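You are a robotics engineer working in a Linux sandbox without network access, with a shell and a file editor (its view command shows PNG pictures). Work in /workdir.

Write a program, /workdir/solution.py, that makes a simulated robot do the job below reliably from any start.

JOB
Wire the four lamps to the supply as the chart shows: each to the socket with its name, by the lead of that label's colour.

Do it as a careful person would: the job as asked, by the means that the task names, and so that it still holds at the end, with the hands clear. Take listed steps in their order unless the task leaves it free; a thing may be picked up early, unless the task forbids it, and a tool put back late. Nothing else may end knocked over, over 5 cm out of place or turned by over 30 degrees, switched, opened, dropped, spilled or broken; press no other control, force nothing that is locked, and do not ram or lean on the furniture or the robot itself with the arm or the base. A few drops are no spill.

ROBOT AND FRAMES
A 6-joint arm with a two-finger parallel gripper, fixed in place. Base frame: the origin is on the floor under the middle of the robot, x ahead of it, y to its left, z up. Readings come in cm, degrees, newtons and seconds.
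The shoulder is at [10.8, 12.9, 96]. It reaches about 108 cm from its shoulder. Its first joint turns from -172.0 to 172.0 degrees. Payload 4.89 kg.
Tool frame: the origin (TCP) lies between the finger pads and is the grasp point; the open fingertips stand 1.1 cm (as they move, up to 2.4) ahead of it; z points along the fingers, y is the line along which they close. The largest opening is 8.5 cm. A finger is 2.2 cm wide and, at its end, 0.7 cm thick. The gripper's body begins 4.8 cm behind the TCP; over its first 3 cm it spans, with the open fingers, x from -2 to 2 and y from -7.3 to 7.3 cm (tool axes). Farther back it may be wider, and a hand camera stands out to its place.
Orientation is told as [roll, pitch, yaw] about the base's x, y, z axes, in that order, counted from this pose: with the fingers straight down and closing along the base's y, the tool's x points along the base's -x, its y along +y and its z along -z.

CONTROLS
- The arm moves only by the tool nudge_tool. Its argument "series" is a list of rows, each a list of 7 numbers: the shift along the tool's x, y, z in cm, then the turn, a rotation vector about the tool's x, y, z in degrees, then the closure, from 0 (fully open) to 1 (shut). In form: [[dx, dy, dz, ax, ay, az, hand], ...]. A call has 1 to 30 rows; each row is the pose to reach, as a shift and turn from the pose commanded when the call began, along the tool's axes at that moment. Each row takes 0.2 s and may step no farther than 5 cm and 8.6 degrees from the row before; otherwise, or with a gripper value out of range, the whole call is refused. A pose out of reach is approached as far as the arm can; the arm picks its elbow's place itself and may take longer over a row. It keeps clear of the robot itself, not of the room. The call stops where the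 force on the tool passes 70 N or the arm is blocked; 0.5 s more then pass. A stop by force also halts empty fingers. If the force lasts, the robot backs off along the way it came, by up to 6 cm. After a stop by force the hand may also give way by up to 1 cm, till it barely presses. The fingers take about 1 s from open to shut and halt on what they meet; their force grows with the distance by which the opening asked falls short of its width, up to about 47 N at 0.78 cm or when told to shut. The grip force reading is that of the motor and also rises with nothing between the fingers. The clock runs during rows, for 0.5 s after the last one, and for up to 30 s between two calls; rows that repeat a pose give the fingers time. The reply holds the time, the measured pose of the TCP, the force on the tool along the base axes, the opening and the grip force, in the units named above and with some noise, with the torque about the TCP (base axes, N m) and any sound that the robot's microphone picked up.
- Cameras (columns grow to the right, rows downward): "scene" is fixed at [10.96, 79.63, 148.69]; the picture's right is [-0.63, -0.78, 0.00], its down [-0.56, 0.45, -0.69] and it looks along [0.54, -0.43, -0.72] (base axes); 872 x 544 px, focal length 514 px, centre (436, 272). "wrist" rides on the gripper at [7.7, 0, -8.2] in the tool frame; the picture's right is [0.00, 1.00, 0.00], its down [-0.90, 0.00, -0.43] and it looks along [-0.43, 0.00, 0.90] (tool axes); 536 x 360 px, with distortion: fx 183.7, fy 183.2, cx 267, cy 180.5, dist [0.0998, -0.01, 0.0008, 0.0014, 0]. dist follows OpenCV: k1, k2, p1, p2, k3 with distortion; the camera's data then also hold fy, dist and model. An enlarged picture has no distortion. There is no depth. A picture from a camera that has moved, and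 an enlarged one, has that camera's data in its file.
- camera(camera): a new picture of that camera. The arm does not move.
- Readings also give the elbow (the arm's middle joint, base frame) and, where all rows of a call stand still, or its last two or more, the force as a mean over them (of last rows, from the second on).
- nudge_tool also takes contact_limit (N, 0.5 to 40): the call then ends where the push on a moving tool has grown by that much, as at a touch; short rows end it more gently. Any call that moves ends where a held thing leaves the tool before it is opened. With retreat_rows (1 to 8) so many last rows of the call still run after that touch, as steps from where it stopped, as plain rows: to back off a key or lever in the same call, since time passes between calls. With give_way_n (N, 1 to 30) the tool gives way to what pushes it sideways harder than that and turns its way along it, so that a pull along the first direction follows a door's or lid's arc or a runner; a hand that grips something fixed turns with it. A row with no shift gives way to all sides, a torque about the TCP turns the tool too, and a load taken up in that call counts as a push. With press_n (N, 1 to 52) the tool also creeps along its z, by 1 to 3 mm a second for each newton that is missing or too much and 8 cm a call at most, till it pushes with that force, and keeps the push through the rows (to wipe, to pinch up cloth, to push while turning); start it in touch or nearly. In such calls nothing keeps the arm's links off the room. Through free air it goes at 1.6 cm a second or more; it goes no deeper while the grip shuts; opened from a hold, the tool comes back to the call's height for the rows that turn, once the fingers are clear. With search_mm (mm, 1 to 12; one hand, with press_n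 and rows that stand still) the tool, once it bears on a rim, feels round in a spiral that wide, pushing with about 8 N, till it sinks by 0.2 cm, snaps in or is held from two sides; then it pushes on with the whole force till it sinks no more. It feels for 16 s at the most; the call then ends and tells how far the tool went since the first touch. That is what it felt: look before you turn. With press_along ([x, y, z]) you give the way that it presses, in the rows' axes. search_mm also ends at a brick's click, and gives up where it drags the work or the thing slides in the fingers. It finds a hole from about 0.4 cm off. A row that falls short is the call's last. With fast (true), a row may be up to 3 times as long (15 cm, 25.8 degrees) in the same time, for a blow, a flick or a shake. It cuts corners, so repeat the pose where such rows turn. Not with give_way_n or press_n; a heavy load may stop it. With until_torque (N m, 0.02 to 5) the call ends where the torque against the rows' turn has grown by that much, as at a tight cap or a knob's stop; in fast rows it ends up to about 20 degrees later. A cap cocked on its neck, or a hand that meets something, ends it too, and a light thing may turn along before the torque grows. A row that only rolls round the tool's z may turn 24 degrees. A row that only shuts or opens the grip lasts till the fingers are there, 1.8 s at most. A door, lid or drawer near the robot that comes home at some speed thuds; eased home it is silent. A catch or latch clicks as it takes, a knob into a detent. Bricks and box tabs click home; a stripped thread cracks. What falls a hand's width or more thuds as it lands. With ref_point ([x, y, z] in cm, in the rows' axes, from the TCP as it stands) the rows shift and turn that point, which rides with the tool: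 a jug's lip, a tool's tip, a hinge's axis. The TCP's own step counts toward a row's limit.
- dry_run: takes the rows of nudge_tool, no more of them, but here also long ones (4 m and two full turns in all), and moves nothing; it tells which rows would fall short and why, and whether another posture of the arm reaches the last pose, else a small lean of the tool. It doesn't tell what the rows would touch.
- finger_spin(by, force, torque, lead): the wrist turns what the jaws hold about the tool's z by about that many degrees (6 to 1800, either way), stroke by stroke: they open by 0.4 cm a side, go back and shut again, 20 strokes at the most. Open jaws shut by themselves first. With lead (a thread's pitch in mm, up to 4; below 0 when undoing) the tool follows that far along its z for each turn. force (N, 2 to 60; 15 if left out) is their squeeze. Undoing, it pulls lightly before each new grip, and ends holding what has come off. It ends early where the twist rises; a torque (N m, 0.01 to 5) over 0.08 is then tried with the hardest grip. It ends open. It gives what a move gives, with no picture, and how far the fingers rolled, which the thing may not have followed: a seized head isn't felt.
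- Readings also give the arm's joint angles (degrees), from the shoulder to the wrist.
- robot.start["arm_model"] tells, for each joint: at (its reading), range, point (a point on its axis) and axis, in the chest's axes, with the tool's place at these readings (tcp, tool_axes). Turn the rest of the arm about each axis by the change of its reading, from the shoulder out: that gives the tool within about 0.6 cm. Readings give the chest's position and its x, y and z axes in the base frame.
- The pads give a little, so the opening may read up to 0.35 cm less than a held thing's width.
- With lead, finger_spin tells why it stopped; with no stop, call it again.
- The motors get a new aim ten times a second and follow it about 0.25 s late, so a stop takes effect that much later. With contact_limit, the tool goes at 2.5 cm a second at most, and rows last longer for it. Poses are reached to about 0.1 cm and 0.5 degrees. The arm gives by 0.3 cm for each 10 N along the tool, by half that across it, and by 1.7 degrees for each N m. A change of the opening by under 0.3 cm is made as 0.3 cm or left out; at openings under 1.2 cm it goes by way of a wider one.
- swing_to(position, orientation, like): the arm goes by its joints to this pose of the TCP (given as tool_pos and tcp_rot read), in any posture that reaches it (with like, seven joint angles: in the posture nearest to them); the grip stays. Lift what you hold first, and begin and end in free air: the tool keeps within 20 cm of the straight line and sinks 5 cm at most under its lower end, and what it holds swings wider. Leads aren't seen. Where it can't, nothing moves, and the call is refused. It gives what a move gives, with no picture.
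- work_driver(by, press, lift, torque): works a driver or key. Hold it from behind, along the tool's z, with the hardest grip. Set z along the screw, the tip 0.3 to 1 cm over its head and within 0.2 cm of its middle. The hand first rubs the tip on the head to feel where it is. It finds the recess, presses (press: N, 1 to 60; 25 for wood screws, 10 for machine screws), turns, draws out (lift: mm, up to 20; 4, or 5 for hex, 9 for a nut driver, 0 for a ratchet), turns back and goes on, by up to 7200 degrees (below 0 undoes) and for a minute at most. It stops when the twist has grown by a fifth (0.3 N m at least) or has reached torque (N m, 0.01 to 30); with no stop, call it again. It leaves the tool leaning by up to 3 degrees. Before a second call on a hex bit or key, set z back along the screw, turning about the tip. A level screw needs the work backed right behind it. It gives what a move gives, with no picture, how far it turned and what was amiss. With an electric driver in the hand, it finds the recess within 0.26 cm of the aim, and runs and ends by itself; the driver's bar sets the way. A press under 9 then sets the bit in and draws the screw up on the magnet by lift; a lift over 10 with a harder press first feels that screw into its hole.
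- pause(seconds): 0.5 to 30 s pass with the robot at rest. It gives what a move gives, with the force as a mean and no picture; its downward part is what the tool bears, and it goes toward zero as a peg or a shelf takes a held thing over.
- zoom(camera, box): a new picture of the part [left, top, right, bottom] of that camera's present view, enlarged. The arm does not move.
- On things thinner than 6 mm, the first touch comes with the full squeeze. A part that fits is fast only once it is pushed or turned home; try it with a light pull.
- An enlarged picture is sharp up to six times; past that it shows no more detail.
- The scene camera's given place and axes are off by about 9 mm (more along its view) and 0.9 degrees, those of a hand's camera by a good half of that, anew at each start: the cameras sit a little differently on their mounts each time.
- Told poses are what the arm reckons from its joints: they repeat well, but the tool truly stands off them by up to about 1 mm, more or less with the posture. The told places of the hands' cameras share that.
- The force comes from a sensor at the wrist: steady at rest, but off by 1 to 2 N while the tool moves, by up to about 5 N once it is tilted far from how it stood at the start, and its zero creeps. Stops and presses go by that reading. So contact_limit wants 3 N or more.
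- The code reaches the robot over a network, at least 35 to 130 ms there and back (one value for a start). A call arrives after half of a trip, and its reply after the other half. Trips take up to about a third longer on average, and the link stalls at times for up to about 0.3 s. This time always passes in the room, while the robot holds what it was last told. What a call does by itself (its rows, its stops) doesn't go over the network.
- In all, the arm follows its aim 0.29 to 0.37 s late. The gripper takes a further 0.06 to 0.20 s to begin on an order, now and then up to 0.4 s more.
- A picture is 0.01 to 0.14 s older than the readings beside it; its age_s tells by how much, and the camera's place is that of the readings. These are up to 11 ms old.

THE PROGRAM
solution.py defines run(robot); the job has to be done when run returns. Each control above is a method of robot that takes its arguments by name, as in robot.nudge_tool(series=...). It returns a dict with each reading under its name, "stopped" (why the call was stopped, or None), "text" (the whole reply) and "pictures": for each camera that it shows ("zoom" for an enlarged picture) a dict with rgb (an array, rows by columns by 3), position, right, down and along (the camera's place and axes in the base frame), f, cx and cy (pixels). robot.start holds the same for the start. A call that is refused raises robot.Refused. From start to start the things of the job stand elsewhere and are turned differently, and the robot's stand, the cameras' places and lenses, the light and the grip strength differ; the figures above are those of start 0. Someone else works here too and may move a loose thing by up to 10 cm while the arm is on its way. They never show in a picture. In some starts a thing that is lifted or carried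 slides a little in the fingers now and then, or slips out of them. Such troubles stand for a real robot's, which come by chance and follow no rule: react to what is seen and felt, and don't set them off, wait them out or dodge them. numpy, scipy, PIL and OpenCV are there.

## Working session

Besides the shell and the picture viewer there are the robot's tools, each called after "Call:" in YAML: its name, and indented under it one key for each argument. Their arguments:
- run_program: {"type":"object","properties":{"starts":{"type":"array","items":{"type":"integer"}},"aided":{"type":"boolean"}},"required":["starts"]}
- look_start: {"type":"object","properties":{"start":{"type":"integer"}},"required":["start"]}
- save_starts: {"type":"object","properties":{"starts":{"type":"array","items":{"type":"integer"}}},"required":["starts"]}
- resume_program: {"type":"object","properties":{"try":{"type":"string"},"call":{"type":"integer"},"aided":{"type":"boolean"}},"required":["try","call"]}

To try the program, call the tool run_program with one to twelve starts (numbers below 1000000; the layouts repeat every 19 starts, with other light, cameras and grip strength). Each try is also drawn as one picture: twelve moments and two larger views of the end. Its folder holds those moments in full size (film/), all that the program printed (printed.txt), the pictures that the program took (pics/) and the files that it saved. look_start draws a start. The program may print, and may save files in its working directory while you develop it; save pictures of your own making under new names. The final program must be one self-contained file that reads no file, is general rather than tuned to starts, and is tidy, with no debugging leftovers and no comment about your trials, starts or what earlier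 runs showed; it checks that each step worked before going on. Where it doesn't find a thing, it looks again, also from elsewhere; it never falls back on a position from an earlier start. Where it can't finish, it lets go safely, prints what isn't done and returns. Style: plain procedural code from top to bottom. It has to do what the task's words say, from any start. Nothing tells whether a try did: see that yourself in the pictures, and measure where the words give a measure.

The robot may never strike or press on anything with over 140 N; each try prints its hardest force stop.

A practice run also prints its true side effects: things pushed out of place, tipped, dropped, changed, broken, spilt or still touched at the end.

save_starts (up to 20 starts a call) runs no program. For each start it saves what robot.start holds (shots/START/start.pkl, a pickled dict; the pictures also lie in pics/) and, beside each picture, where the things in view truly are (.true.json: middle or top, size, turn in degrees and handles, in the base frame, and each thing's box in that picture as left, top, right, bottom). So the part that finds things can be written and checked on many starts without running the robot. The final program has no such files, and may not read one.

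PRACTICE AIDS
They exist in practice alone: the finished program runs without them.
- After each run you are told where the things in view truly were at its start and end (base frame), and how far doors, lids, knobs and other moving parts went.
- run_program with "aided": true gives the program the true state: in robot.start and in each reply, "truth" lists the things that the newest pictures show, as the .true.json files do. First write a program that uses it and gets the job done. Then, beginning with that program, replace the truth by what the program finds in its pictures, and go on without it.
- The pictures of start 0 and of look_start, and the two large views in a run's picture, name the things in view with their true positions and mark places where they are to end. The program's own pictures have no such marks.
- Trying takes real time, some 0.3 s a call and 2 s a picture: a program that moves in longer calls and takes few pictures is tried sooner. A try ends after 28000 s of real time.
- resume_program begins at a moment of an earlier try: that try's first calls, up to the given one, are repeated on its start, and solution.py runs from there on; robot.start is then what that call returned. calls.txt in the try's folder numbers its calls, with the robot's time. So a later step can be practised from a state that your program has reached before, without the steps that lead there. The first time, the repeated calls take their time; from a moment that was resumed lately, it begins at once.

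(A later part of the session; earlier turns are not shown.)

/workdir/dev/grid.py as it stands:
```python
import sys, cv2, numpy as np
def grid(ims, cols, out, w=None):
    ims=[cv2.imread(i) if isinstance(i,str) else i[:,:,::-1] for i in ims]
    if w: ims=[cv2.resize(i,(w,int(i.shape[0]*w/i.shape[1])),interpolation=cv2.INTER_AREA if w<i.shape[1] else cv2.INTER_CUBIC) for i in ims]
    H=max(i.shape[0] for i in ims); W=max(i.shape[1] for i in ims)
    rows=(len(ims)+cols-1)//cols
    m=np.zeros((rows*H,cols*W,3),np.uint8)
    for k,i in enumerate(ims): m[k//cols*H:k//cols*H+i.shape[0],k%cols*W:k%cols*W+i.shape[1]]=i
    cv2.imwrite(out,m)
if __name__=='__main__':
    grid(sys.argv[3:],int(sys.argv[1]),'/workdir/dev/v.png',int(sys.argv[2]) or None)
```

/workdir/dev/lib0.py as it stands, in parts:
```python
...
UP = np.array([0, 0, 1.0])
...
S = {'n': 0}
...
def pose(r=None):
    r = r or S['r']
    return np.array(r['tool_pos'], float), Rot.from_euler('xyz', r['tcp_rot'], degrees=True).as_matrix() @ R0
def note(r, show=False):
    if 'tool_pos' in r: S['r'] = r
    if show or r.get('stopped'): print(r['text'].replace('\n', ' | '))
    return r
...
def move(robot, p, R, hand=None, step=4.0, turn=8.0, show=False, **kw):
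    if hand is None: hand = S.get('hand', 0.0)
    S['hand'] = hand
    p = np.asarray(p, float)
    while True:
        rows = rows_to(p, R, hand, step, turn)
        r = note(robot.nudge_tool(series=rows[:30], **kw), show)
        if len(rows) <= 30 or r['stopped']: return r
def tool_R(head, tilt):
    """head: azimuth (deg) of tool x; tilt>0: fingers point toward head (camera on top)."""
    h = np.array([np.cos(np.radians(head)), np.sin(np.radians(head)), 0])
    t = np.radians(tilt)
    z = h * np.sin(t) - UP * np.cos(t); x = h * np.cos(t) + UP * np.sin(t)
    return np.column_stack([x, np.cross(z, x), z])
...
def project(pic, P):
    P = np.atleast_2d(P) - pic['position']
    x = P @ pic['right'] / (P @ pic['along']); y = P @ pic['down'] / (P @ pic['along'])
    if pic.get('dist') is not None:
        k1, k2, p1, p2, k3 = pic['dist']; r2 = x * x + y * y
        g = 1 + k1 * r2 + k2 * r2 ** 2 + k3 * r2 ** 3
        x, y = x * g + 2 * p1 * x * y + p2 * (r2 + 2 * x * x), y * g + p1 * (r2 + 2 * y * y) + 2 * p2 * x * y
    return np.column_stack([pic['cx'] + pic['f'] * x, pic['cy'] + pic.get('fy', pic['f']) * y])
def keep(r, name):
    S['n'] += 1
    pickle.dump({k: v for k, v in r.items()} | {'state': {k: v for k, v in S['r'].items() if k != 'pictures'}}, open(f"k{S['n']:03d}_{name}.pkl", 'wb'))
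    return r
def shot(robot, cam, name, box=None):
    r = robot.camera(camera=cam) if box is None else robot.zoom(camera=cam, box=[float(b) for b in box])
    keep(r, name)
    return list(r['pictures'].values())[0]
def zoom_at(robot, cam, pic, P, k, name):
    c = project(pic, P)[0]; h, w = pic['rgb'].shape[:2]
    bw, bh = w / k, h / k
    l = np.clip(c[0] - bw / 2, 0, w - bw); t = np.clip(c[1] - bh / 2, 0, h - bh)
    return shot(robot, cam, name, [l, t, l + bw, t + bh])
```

View /workdir/dev/v.png

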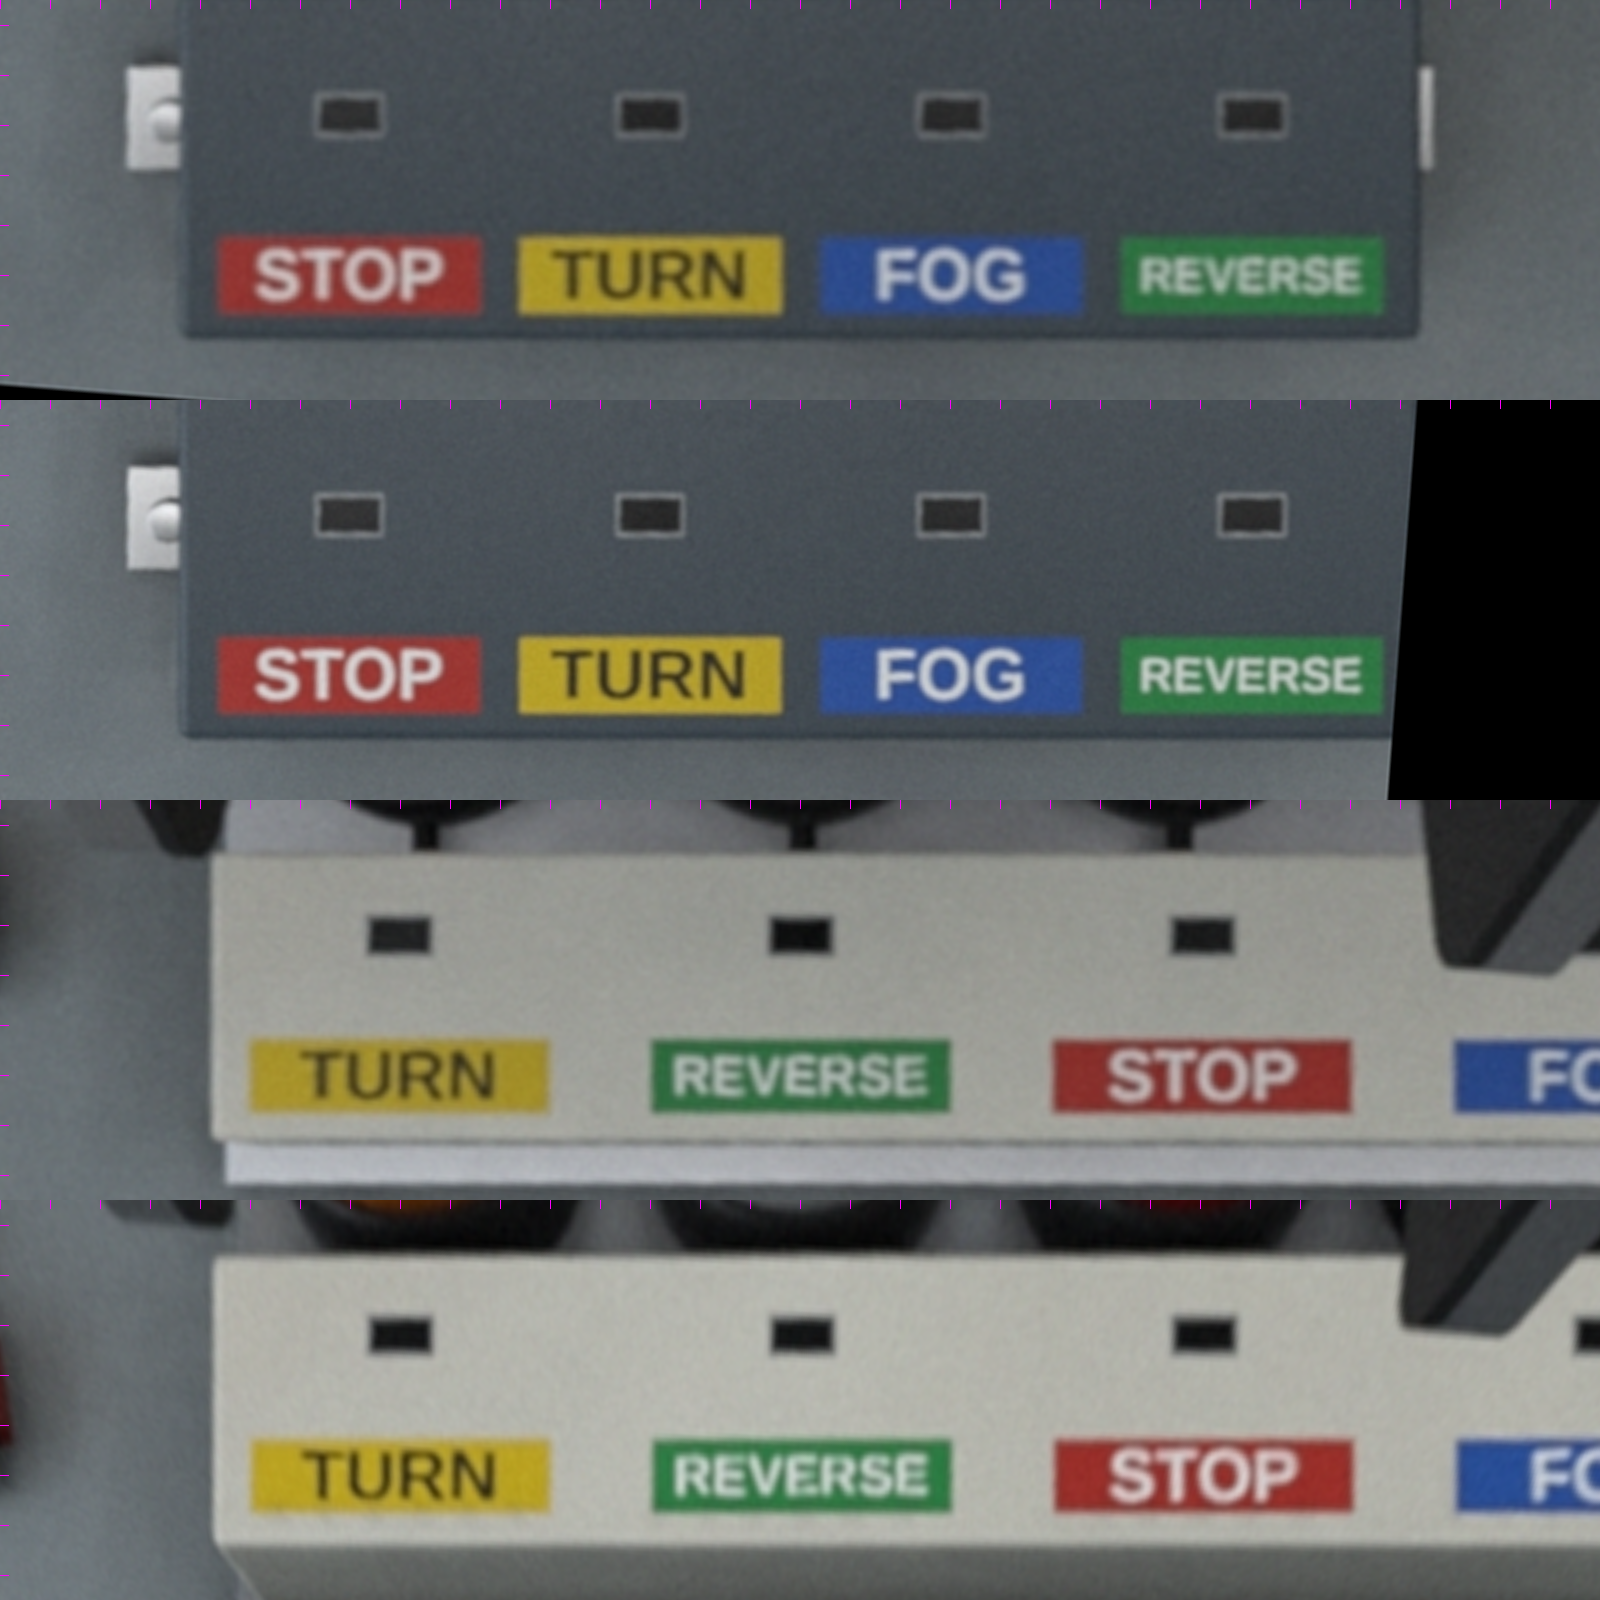

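```bash
cd /workdir; cat >> dev/lib0.py <<'E'
def grip(robot, hand, n=1):
    S['hand'] = hand
    return note(robot.nudge_tool(series=[[0, 0, 0, 0, 0, 0, hand]] * n))
def brief(tag, r=None):
    r = r or S['r']
    print(tag, r['t'], r['tool_pos'], r['tcp_rot'], 'F', r['contact_force'], 'T', r['wrist_torque'], 'w', r['grip_width'], r['gripper_force'], 'q', r['joint angles'], r['stopped'], [k + ':' + str(r[k]) for k in r if k not in ('stopped', 'text', 't', 'tool_pos', 'tcp_rot', 'contact_force', 'wrist_torque', 'grip_width', 'gripper_force', 'joint angles', 'elbow', "joints allow a turn about the tool's z of", 'chest position', 'chest axes', 'truth', 'pictures')])
def plugs(robot, colour, name='s', at=None, k=2):
    if at is None: r = robot.camera(camera='scene')
    else:
        pic = robot.start['pictures']['scene'] if 'scene' in robot.start['pictures'] else S['scene']
        c = project(pic, at)[0]; h, w = pic['rgb'].shape[:2]; bw, bh = w / k, h / k
        l = float(np.clip(c[0] - bw / 2, 0, w - bw)); t = float(np.clip(c[1] - bh / 2, 0, h - bh))
        r = robot.zoom(camera='scene', box=[l, t, l + bw, t + bh])
    keep(r, name)
    out = [t for t in r.get('truth', []) if t['name'] == colour + ' plug']
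    print('   ', name, [(t['centre'], t.get('yaw'), t.get('tilt')) for t in out])
    return out
def az(a): return np.array([np.cos(np.radians(a)), np.sin(np.radians(a)), 0])
def grasp_pose(c, head, a, L=2.37, gap=0.15):
    """c: plug centre; pad's front corner 0.15 short of the body's front."""
    s, k = np.sin(np.radians(a)), np.cos(np.radians(a))
    p = np.asarray(c, float) + az(head) * (1.3 - 0.2 - L * s - 1.1 * k)
    p[2] = 74 + gap + L * k + 1.1 * abs(s)
    return p, tool_R(head, a)
E
cat > dev/e3.py <<'E'
def run(robot):
    note(robot.start)
    U, V = az(-45), az(45)
    sup = np.array([57.59, 29.40, 78.5]); lam = np.array([66.46, 38.29, 77.7])
    for h in (0.3, 0.5, 0.6, 0.7, 0.75, 0.8, 1.0, 0.78):
        grip(robot, h); brief(f'hand {h}')
    spot = sup - 11.5 * V - 8 * U; spot[2] = 74
    for a in (0, 45, 60, 66, 72):
        R = tool_R(-45, a)
        if a == 0: move(robot, spot + [0, 0, 20], tool_R(-130, 0))
        move(robot, spot + [0, 0, 6], R)
        move(robot, spot + [0, 0, 3.3], R)
        move(robot, spot + [0, 0, 1.0], R, step=0.2, contact_limit=4); brief(f'touch {a}')
        if a in (60, 72): plugs(robot, 'red', 'touch', spot - 8 * U + [0, 0, 4], 3)
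        move(robot, spot + [0, 0, 6], R)
    move(robot, spot + [0, 0, 15], tool_R(-100, 0), 0.6)
    p, R = grasp_pose([47.3, 58.2, 74.7], -126, 0)
    move(robot, p + [0, 0, 10], R); move(robot, p, R, step=2); grip(robot, 1.0); brief('grasp')
    pic = shot(robot, 'wrist', 'held'); zoom_at(robot, 'wrist', pic, p - [0, 0, 1.5], 4, 'held')
    for dz in (6, 14, 24, 34, 44):
        move(robot, p + [0, 0, dz], R); brief('lift'); plugs(robot, 'red')
    note(robot.pause(seconds=2)); plugs(robot, 'red')
E
cat dev/lib0.py dev/e3.py > solution.py
```

```text
(no output)
```

Call:
run_program:
  starts: [0]
  aided: true

```text
start 0: the program ran to its end; ended at 62 s after 49 calls; force stops 0; side effects: bi red plug supply is still touched; picture: runs/005_start0/film.png
truly, at the start (base frame, cm): blue test lead middle [44.8, 64.2, 74.3]; blue plug middle [32.5, 60.3, 74.7], turned -62.0 degrees; blue plug middle [34.8, 56.1, 74.7], turned -62.0 degrees; red test lead middle [58.2, 64.2, 74.3]; red plug middle [47.3, 58.2, 74.7], turned -36.0 degrees; red plug middle [51.2, 55.4, 74.7], turned -36.0 degrees; green test lead middle [85.2, 26.1, 74.3]; green plug middle [73.8, 20.1, 74.7], turned -51.0 degrees; green plug middle [76.8, 16.3, 74.7], turned -51.0 degrees; yellow test lead middle [97.7, 15.3, 74.3]; yellow plug middle [87.8, 7.1, 74.7], turned -40.0 degrees; yellow plug middle [91.5, 4.1, 74.7], turned -40.0 degrees
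truly, at the end (base frame, cm): blue test lead middle [44.8, 64.2, 74.3]; blue plug middle [32.5, 60.3, 74.7], turned -62.0 degrees; blue plug middle [34.8, 56.1, 74.7], turned -62.0 degrees; red test lead middle [52.9, 61.8, 99.9]; red plug middle [47.2, 58.2, 118.6], turned -36.0 degrees; red plug middle [56.5, 57.6, 78.2], turned 123.0 degrees; green test lead middle [85.2, 26.1, 74.3]; green plug middle [73.8, 20.1, 74.7], turned -51.0 degrees; green plug middle [76.8, 16.3, 74.7], turned -51.0 degrees; yellow test lead middle [97.7, 15.3, 74.3]; yellow plug middle [87.8, 7.1, 74.7], turned -40.0 degrees; yellow plug middle [91.5, 4.1, 74.7], turned -40.0 degrees
.45] | tcp_rot: [0.1, 71.7, 134.8] | contact_force: [1.3, -2.0, 3.9] | wrist_torque: [0.39, 0.46, -0.02] | grip_width: 1.88 | gripper_force: 0.0 | joint angles: [47.4, 48.2, 0.0, 124.7, 164.9, 161.5, -81.6] | elbow: [26.91, 23.8, 124.33] | joints allow a turn about the tool's z of: [130.0, 0.0] | chest position: [0.01, 0.01, 96.01] | chest axes: [[1.0, 0.0, 0.0001], [0.0, 1.0, 0.0], [-0.0001, 0.0, 1.0]] | stopped in row 7: the force on the tool changed by as much as was asked; the commanded pose now lies on the row's line, as far along as the tool got
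touch 72 39.7 [43.75, 26.97, 76.45] [0.1, 71.7, 134.8] F [1.3, -2.0, 3.9] T [0.39, 0.46, -0.02] w 1.88 0.0 q [47.4, 48.2, 0.0, 124.7, 164.9, 161.5, -81.6] stopped in row 7: the force on the tool changed by as much as was asked; the commanded pose now lies on the row's line, as far along as the tool got ["stopped in row 7:the force on the tool changed by as much as was asked; the commanded pose now lies on the row's line, as far along as the tool got"]
    touch [([47.3, 58.2, 74.7], -36.0, 90), ([51.2, 55.4, 74.7], -36.0, 90)]
grasp 51.2 [47.31, 58.26, 76.56] [0.3, -0.2, 53.8] F [0.1, 0.8, -0.4] T [-0.12, 0.05, 0.0] w 1.8 46.7 q [43.8, 45.1, 0.0, 85.1, 130.3, 89.7, -10.1] None ['mean force:[-0.01, 0.62, -0.34]']
lift 52.6 [47.22, 58.17, 82.5] [-0.3, -0.2, 53.8] F [0.2, 0.0, -0.2] T [0.01, 0.06, 0.0] w 1.8 46.4 q [43.9, 40.1, 0.0, 83.7, 124.0, 90.2, -9.9] None []
    s [([47.2, 58.2, 80.6], -36.0, 90), ([51.2, 55.4, 74.7], -36.0, 90)]
lift 54.1 [47.32, 58.29, 90.52] [-0.3, 0.1, 54.3] F [0.3, -0.4, -0.3] T [0.05, 0.07, -0.03] w 1.8 46.5 q [43.9, 35.1, 0.0, 79.0, 114.0, 90.3, -10.4] None []
    s [([47.3, 58.2, 88.7], -36.0, 90), ([51.1, 55.4, 74.7], -32.0, 90)]
lift 55.6 [47.37, 58.22, 100.52] [0.3, 0.1, 53.8] F [0.1, -0.1, -0.3] T [0.02, 0.02, 0.0] w 1.8 47.4 q [43.7, 30.8, 0.0, 70.6, 101.2, 89.8, -10.1] None []
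    s [([47.3, 58.2, 98.6], -36.0, 90), ([50.8, 54.8, 75.6], 2.0, 62)]
lift 57.1 [47.31, 58.17, 110.52] [0.3, 0.1, 53.8] F [-0.2, -0.4, -1.1] T [0.05, -0.01, -0.04] w 1.8 46.5 q [43.7, 29.5, 0.0, 57.9, 87.2, 89.8, -10.1] None []
    s [([47.3, 58.1, 108.7], -36.0, 90), ([51.1, 53.7, 76.3], 63.0, 23)]
lift 58.6 [47.2, 58.16, 120.54] [-0.2, -0.1, 54.3] F [-0.5, 0.5, -0.3] T [-0.08, -0.06, -0.01] w 1.8 46.6 q [43.9, 32.8, 0.0, 37.9, 70.8, 90.2, -10.3] None []
    s [([47.2, 58.2, 118.7], -36.0, 90), ([51.3, 77.0, 80.4], 158.0, 33)]
    s [([47.2, 58.2, 118.6], -36.0, 90), ([56.8, 60.3, 77.9], 127.0, 11)]
```

```bash
cd /workdir; grep -v '^t:' runs/005_start0/printed.txt | cut -c1-170 | head -16; cd runs/005_start0/pics; python3 /workdir/dev/grid.py 3 600 $(ls *zoom.png) $(ls *scene.png | tail -6)
```

```text
hand 0.3 1.3 [62.4, -6.84, 100.34] [0.0, 0.0, -0.1] F [-0.2, 0.1, 0.4] T [-0.01, -0.03, -0.01] w 5.92 0.0 q [-20.6, 11.2, 0.0, 98.4, 109.6, 90.0, -20.5] None ['mean force
hand 0.5 2.7 [62.4, -6.84, 100.34] [0.0, 0.0, -0.1] F [-0.1, 0.1, 0.3] T [-0.02, -0.01, 0.0] w 4.23 0.1 q [-20.6, 11.2, 0.0, 98.4, 109.6, 90.0, -20.5] None ['mean force:[
hand 0.6 3.8 [62.4, -6.84, 100.34] [0.0, 0.0, -0.1] F [-0.2, -0.1, 0.2] T [0.0, -0.03, 0.0] w 3.45 0.1 q [-20.6, 11.2, 0.0, 98.4, 109.6, 90.0, -20.5] None ['mean force:[-
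hand 0.7 4.9 [62.4, -6.84, 100.34] [0.0, 0.0, -0.1] F [-0.3, 0.1, 0.3] T [-0.03, -0.04, 0.0] w 2.52 0.0 q [-20.6, 11.2, 0.0, 98.4, 109.6, 90.0, -20.5] None ['mean force:[
hand 0.75 6.0 [62.4, -6.84, 100.34] [0.0, 0.0, -0.1] F [-0.2, 0.0, 0.2] T [0.0, -0.04, 0.0] w 2.12 0.0 q [-20.6, 11.2, 0.0, 98.4, 109.6, 90.0, -20.5] None ['mean force:[-
hand 0.8 7.2 [62.4, -6.84, 100.34] [0.0, 0.0, -0.1] F [-0.2, 0.0, 0.3] T [-0.02, -0.02, 0.0] w 1.71 0.0 q [-20.6, 11.2, 0.0, 98.4, 109.6, 90.0, -20.5] None ['mean force:[
hand 1.0 8.5 [62.4, -6.84, 100.34] [0.0, 0.0, -0.1] F [-0.4, 0.1, 0.2] T [-0.02, -0.06, -0.01] w 0.0 34.0 q [-20.6, 11.2, 0.0, 98.4, 109.6, 90.0, -20.5] None ['mean force
hand 0.78 9.8 [62.4, -6.84, 100.34] [0.0, 0.0, -0.1] F [-0.2, 0.1, 0.3] T [-0.02, -0.03, 0.0] w 1.88 0.1 q [-20.6, 11.2, 0.0, 98.4, 109.6, 90.0, -20.5] None ['mean force:
touch 0 18.4 [43.83, 26.97, 76.46] [0.0, -0.2, 135.1] F [-0.3, 0.6, -0.2] T [-0.1, -0.02, 0.02] w 1.88 0.0 q [18.6, 22.3, 0.0, 129.8, 152.1, 89.8, -116.5] stopped in row 
touch 45 24.0 [43.8, 26.95, 76.5] [-0.2, 45.2, 134.7] F [1.2, -0.6, 1.9] T [0.12, 0.26, -0.09] w 1.88 0.0 q [40.1, 35.6, 0.0, 129.4, 169.9, 135.0, -96.8] stopped in row 6
touch 60 29.2 [43.76, 26.88, 76.16] [-0.1, 60.1, 134.7] F [1.6, -1.3, 2.0] T [0.21, 0.32, -0.07] w 1.88 0.1 q [44.9, 43.4, 0.0, 127.0, 170.2, 150.1, -89.8] stopped in row
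    touch [([47.3, 58.2, 74.7], -36.0, 90), ([51.2, 55.4, 74.7], -36.0, 90)]
touch 66 34.6 [43.76, 26.9, 76.0] [-0.1, 66.2, 135.2] F [1.9, -0.8, 2.8] T [0.19, 0.34, -0.13] w 1.88 0.0 q [46.3, 46.8, 0.0, 125.9, 170.4, 156.1, -87.4] stopped in row 9
touch 72 39.7 [43.75, 26.97, 76.45] [0.1, 71.7, 134.8] F [1.3, -2.0, 3.9] T [0.39, 0.46, -0.02] w 1.88 0.0 q [47.4, 48.2, 0.0, 124.7, 164.9, 161.5, -81.6] stopped in row 
    touch [([47.3, 58.2, 74.7], -36.0, 90), ([51.2, 55.4, 74.7], -36.0, 90)]
grasp 51.2 [47.31, 58.26, 76.56] [0.3, -0.2, 53.8] F [0.1, 0.8, -0.4] T [-0.12, 0.05, 0.0] w 1.8 46.7 q [43.8, 45.1, 0.0, 85.1, 130.3, 89.7, -10.1] None ['mean force:[-0.
```

View /workdir/dev/v.png

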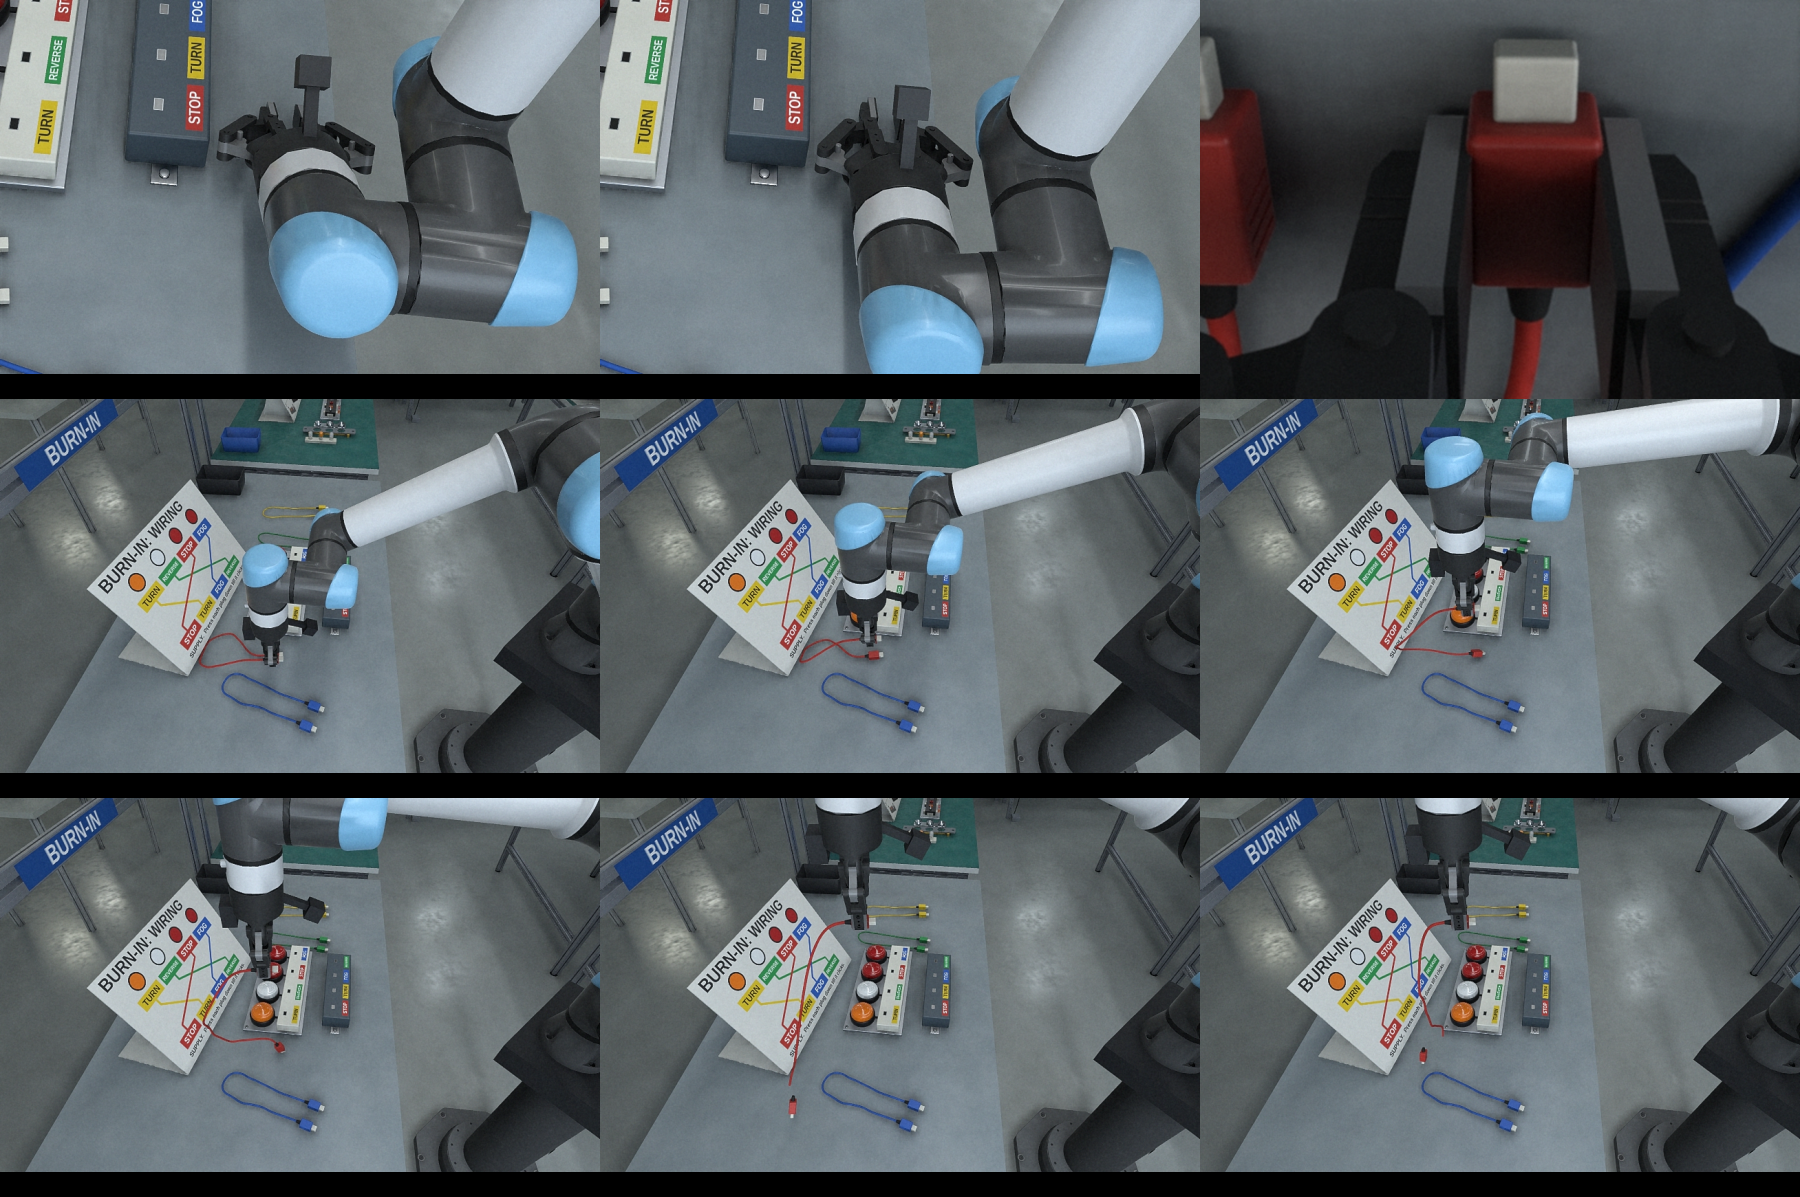

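```bash
cd /workdir/runs/005_start0; ls film; python3 - <<'E'
import cv2,glob,numpy as np
f=sorted(glob.glob('pics/*scene.png'))[-3:]+sorted(glob.glob('film/*'))[-1:]
ims=[cv2.resize(cv2.imread(x),(872,544))[130:520,200:430] for x in f]
cv2.imwrite('/workdir/dev/v.png',cv2.resize(np.hstack(ims),None,fx=2,fy=2,interpolation=cv2.INTER_CUBIC))
E
```

```text
00_0s.png
01_6s.png
02_18s.png
03_24s.png
04_35s.png
05_40s.png
06_53s.png
07_53s.png
08_56s.png
09_57s.png
10_61s.png
11_62s.png
```

View /workdir/dev/v.png

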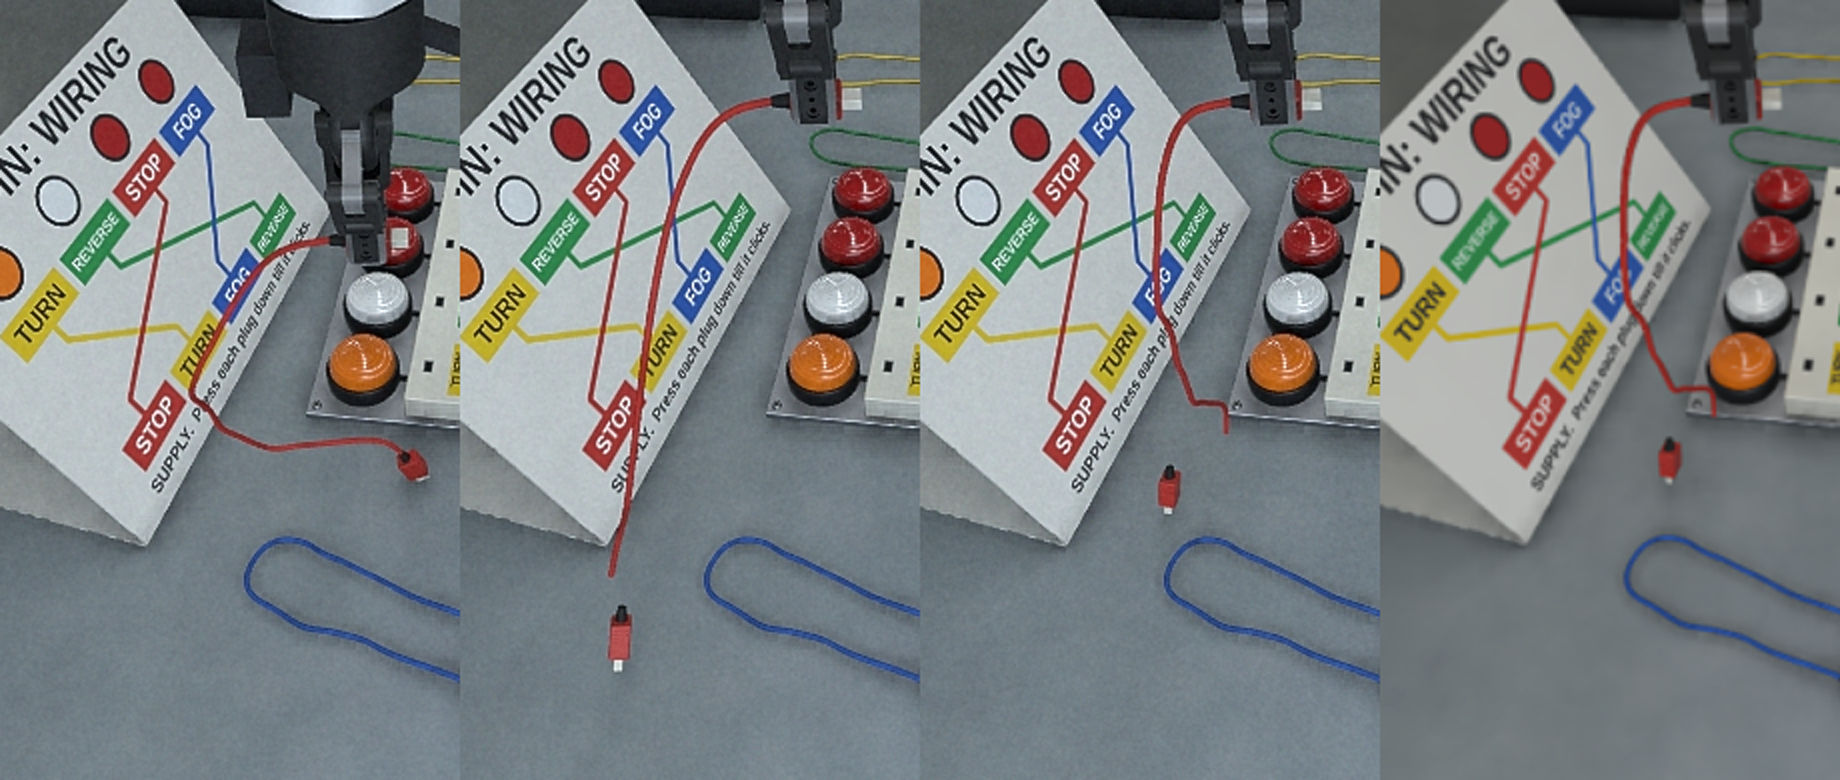

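```bash
cd /workdir; sed -i 's/L=2.37, gap=0.15/L=2.43, gap=0.15/' dev/lib0.py; cat > dev/e4.py <<'E'
U, V = az(-45), az(45)
sup = np.array([57.59, 29.40, 78.5]); lam = np.array([66.46, 38.29, 77.7])
def uv(u, v, z=74.7):
    p = sup + u * U + v * V; p[2] = z; return p
def hold_move(robot, c, Rp, G, **kw):
    """bring the held plug to centre c, axes Rp; G=(pos, axes) of the plug in the tool."""
    R = Rp @ G[1].T
    return move(robot, c - R @ G[0], R, **kw)
def plug_R(head, down):
    d = az(head) * np.cos(np.radians(down)) - UP * np.sin(np.radians(down)); w = np.cross(UP, az(head))
    return np.column_stack([w, np.cross(d, w), d])
def in_hand(c, Rp):
    p, R = pose(); return R.T @ (c - p), R.T @ Rp
def insert(robot, sock, G, colour):
    Rp = plug_R(-135, 90)
    hold_move(robot, sock + [0, 0, 2.3 + 1.0], Rp, G, step=2); brief('hover')
    hold_move(robot, sock + [0, 0, 2.3 + 0.4], Rp, G, step=1); brief('hover')
    plugs(robot, colour, 'hover', sock, 4)
    pic = shot(robot, 'wrist', 'hover'); zoom_at(robot, 'wrist', pic, sock + [0, 0, 1], 4, 'hover')
    for k in range(10):
        p, R = pose()
        note(robot.nudge_tool(series=[[*[float(x) for x in R.T @ [0, 0, -0.25]], 0, 0, 0, 1.0]]+[[*[float(x) for x in R.T @ [0, 0, -0.25]], 0, 0, 0, 1.0]]*2)); brief('push')
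        if S['r']['contact_force'][2] > 45: break
    plugs(robot, colour, 'in', sock, 4)
    zoom_at(robot, 'wrist', shot(robot, 'wrist', 'hover'), sock + [0, 0, 1], 4, 'in')
def run(robot):
    note(robot.start)
    c = np.array([47.3, 58.2, 74.7])
    p, R = grasp_pose(c, -126, 0)
    move(robot, p + [0, 0, 15], R, 0.6); move(robot, p + [0, 0, 3], R); move(robot, p, R, step=2); grip(robot, 1.0); brief('grasp')
    G = in_hand(c, plug_R(-126, 0))
    hold_move(robot, c + [0, 0, 1.5], plug_R(-126, 0), G)
    c = uv(-24, -4)
    hold_move(robot, c + [0, 0, 1.5], plug_R(-135, 0), G, step=2)
    hold_move(robot, c, plug_R(-135, 0), G, step=1); plugs(robot, 'red')
    grip(robot, 0.73); brief('open'); plugs(robot, 'red')
    for a in (15, 30, 45, 60):
        p, R = grasp_pose(c, -135, a); move(robot, p, R)
    brief('pitched'); plugs(robot, 'red')
    grip(robot, 1.0); brief('regrasp'); t = plugs(robot, 'red')
    t = min(t, key=lambda t: np.linalg.norm(t['centre'] - c))
    pic = shot(robot, 'wrist', 'held'); zoom_at(robot, 'wrist', pic, c, 5, 'held')
    G = in_hand(np.array(t['centre']), plug_R(-135, 0)); print(G)
    hold_move(robot, c + [0, 0, 5], plug_R(-135, 0), G, step=2)
    hold_move(robot, c + [0, 0, 12], plug_R(-135, 90), G, step=2); plugs(robot, 'red')
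    sock = lam + 4 * U
    hold_move(robot, sock + [0, 0, 9], plug_R(-135, 90), G, step=2); plugs(robot, 'red')
    insert(robot, sock, G, 'red')
    p, R = pose()
    move(robot, p, R); grip(robot, 0.62); brief('open')
    move(robot, p - 8 * R[:, 2], R, step=2); plugs(robot, 'red', 'out', sock, 3)
    move(robot, p - 15 * V + [0, 0, 22], R); plugs(robot, 'red')
E
cat dev/lib0.py dev/e4.py > solution.py
```

```text
(no output)
```

Call:
run_program:
  starts: [0]
  aided: true

```text
start 0: the program ran to its end; ended at 56 s after 48 calls; force stops 0; side effects: none; picture: runs/006_start0/film.png
truly, at the start (base frame, cm): blue test lead middle [44.8, 64.2, 74.3]; blue plug middle [32.5, 60.3, 74.7], turned -62.0 degrees; blue plug middle [34.8, 56.1, 74.7], turned -62.0 degrees; red test lead middle [58.2, 64.2, 74.3]; red plug middle [47.3, 58.2, 74.7], turned -36.0 degrees; red plug middle [51.2, 55.4, 74.7], turned -36.0 degrees; green test lead middle [85.2, 26.1, 74.3]; green plug middle [73.8, 20.1, 74.7], turned -51.0 degrees; green plug middle [76.8, 16.3, 74.7], turned -51.0 degrees; yellow test lead middle [97.7, 15.3, 74.3]; yellow plug middle [87.8, 7.1, 74.7], turned -40.0 degrees; yellow plug middle [91.5, 4.1, 74.7], turned -40.0 degrees
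truly, at the end (base frame, cm): blue test lead middle [44.8, 64.2, 74.3]; blue plug middle [32.5, 60.3, 74.7], turned -62.0 degrees; blue plug middle [34.8, 56.1, 74.7], turned -62.0 degrees; red test lead middle [67.9, 40.4, 80.4]; red plug middle [69.3, 35.4, 79.1], turned -45.0 degrees; red plug middle [52.0, 44.6, 75.9], turned -69.0 degrees; green test lead middle [85.2, 26.1, 74.3]; green plug middle [73.8, 20.1, 74.7], turned -51.0 degrees; green plug middle [76.8, 16.3, 74.7], turned -51.0 degrees; yellow test lead middle [97.7, 15.3, 74.3]; yellow plug middle [87.8, 7.1, 74.7], turned -40.0 degrees; yellow plug middle [91.5, 4.1, 74.7], turned -40.0 degrees
-30.0, 45.5] F [0.4, -1.4, 0.7] T [0.1, 0.11, 0.08] w 1.8 46.9 q [12.4, 37.7, 0.0, 106.3, 169.6, 73.9, -29.5] None []
    hover [([69.2, 35.4, 80.3], -45.0, 0), ([51.7, 45.1, 75.9], -71.0, 53)]
push 36.0 [68.18, 34.3, 81.09] [0.3, -30.0, 45.5] F [0.6, -1.0, 0.5] T [0.04, 0.11, 0.08] w 1.8 46.6 q [12.5, 37.9, 0.0, 106.3, 169.8, 74.0, -29.5] None ['mean force:[0.63, -1.03, 0.48]']
push 37.4 [68.19, 34.29, 80.81] [0.3, -30.0, 45.5] F [-0.2, -0.7, 0.9] T [0.0, 0.04, 0.03] w 1.8 46.5 q [12.5, 38.2, 0.0, 106.3, 170.2, 74.0, -29.5] None ['mean force:[-0.06, -0.57, 1.07]']
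push 38.7 [68.2, 34.28, 80.66] [0.2, -30.1, 45.5] F [1.2, -0.6, 2.6] T [0.01, 0.07, 0.02] w 1.8 46.7 q [12.4, 38.4, 0.0, 106.4, 170.5, 73.9, -29.4] None ['mean force:[0.99, -0.48, 2.41]']
push 40.0 [68.22, 34.24, 80.61] [0.2, -30.2, 45.5] F [1.1, -1.4, 6.5] T [0.06, 0.05, 0.03] w 1.8 46.7 q [12.4, 38.5, 0.0, 106.5, 170.9, 73.9, -29.5] None ['mean force:[1.12, -1.57, 6.5]']
push 41.3 [68.23, 34.24, 80.29] [0.0, -30.2, 45.5] F [2.8, -2.6, 5.9] T [0.06, 0.04, 0.03] w 1.8 46.2 q [12.4, 38.9, 0.0, 106.5, 171.3, 74.0, -29.4] None ['mean force:[2.78, -2.38, 5.99]']
push 42.7 [68.22, 34.23, 80.23] [0.0, -30.4, 45.6] F [1.2, -2.6, 9.7] T [0.1, -0.03, 0.02] w 1.8 47.4 q [12.4, 39.0, 0.0, 106.6, 171.7, 73.9, -29.4] None ['mean force:[1.09, -2.55, 9.74]']
push 44.0 [68.2, 34.23, 80.09] [0.0, -30.5, 45.6] F [0.4, -2.9, 13.2] T [0.16, -0.06, 0.01] w 1.8 46.6 q [12.3, 39.2, 0.0, 106.6, 172.1, 73.8, -29.5] None ['mean force:[0.41, -2.93, 13.12]']
push 45.3 [68.2, 34.23, 80.09] [0.0, -30.6, 45.6] F [-0.2, -2.9, 17.8] T [0.17, -0.01, 0.0] w 1.8 46.6 q [12.3, 39.2, 0.0, 106.7, 172.2, 73.8, -29.5] None ['mean force:[-0.26, -2.85, 17.65]']
push 46.6 [68.2, 34.23, 80.08] [0.0, -30.7, 45.6] F [-0.7, -2.7, 21.9] T [0.13, 0.02, -0.02] w 1.8 46.7 q [12.3, 39.3, 0.0, 106.7, 172.3, 73.7, -29.4] None ['mean force:[-0.86, -2.8, 21.84]']
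push 48.0 [68.2, 34.22, 80.08] [0.0, -30.8, 45.6] F [-1.9, -2.6, 28.3] T [0.11, 0.07, -0.03] w 1.8 47.2 q [12.3, 39.3, 0.0, 106.7, 172.4, 73.7, -29.4] None ['mean force:[-1.82, -2.77, 28.09]']
    in [([69.3, 35.4, 79.1], -45.0, 0), ([52.0, 44.6, 75.9], -69.0, 53)]
open 51.9 [68.2, 34.23, 80.08] [0.0, -30.7, 45.6] F [0.3, -1.1, 1.1] T [0.07, 0.1, 0.03] w 3.28 0.1 q [12.3, 39.2, 0.0, 106.8, 172.3, 73.7, -29.5] None ['mean force:[0.37, -1.01, 1.19]']
    out [([69.3, 35.4, 79.1], -45.0, 0), ([52.0, 44.6, 75.9], -69.0, 53)]
    s [([69.3, 35.4, 79.1], -45.0, 0), ([52.0, 44.6, 75.9], -69.0, 53)]
```

```bash
cd /workdir; grep -v '^t:' runs/006_start0/printed.txt | cut -c1-190 | head -18; grep -i -E "click|sound" runs/006_start0/printed.txt; cd runs/006_start0/pics; python3 /workdir/dev/grid.py 4 480 $(ls *zoom.png *scene.png | tail -n +2)
```

```text
grasp 10.1 [47.29, 58.22, 76.62] [-0.1, 0.2, 54.0] F [-0.2, 0.3, 0.5] T [-0.06, 0.0, 0.01] w 1.8 46.3 q [43.9, 45.1, 0.0, 84.8, 129.7, 90.1, -10.2] None ['mean force:[-0.15, 0.18, 0.49]']
    s [([37.7, 43.5, 74.7], -45.0, 90), ([49.9, 51.9, 74.7], -28.0, 90)]
open 16.1 [37.78, 43.52, 76.6] [-0.3, 0.0, 45.1] F [0.1, 0.3, 0.3] T [-0.06, 0.03, 0.02] w 2.29 0.0 q [39.6, 28.6, 0.0, 117.5, 146.1, 90.3, -5.5] None ['mean force:[0.34, 0.51, 0.19]']
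    s [([38.0, 43.7, 74.7], -36.0, 90), ([49.8, 51.7, 74.7], -26.0, 90)]
pitched 21.0 [38.92, 44.63, 76.23] [0.4, 60.1, 45.0] F [-0.2, 1.0, -0.1] T [-0.06, 0.02, 0.1] w 2.29 0.0 q [41.0, 59.6, 0.0, 61.9, 61.5, 93.1, -2.0] None []
    s [([38.2, 43.9, 74.7], -34.0, 90)]
regrasp 22.7 [38.9, 44.64, 76.28] [0.4, 60.2, 45.1] F [0.0, 1.5, 0.6] T [-0.05, 0.04, 0.08] w 1.8 46.4 q [41.0, 59.6, 0.0, 61.9, 61.3, 93.1, -2.0] None ['mean force:[0.14, 1.27, 0.43]']
    s [([38.2, 44.0, 74.7], -45.0, 90)]
(array([-0.90021263,  0.03285746,  1.60764971]), array([[ 8.67382751e-04,  8.67765453e-01,  4.96973204e-01],
       [-9.99984681e-01,  3.46950458e-03, -4.31280145e-03],
       [-5.46675091e-03, -4.96961850e-01,  8.67755169e-01]]))
    s [([37.7, 43.5, 86.7], -45.0, 0), ([48.7, 47.6, 75.5], 48.0, 58)]
    s [([69.3, 35.5, 86.6], -45.0, 0), ([51.2, 45.9, 75.8], -69.0, 55)]
hover 33.4 [68.23, 34.3, 81.99] [0.2, -29.5, 45.0] F [-0.4, -0.9, 0.0] T [0.09, -0.04, 0.0] w 1.8 46.5 q [12.6, 36.9, 0.0, 106.0, 168.2, 74.5, -29.0] None []
hover 34.3 [68.19, 34.3, 81.27] [0.3, -30.0, 45.5] F [0.4, -1.4, 0.7] T [0.1, 0.11, 0.08] w 1.8 46.9 q [12.4, 37.7, 0.0, 106.3, 169.6, 73.9, -29.5] None []
    hover [([69.2, 35.4, 80.3], -45.0, 0), ([51.7, 45.1, 75.9], -71.0, 53)]
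push 36.0 [68.18, 34.3, 81.09] [0.3, -30.0, 45.5] F [0.6, -1.0, 0.5] T [0.04, 0.11, 0.08] w 1.8 46.6 q [12.5, 37.9, 0.0, 106.3, 169.8, 74.0, -29.5] None ['mean force:[0.63, -1.03, 0.48]']
push 37.4 [68.19, 34.29, 80.81] [0.3, -30.0, 45.5] F [-0.2, -0.7, 0.9] T [0.0, 0.04, 0.03] w 1.8 46.5 q [12.5, 38.2, 0.0, 106.3, 170.2, 74.0, -29.5] None ['mean force:[-0.06, -0.57, 1.07]']
```

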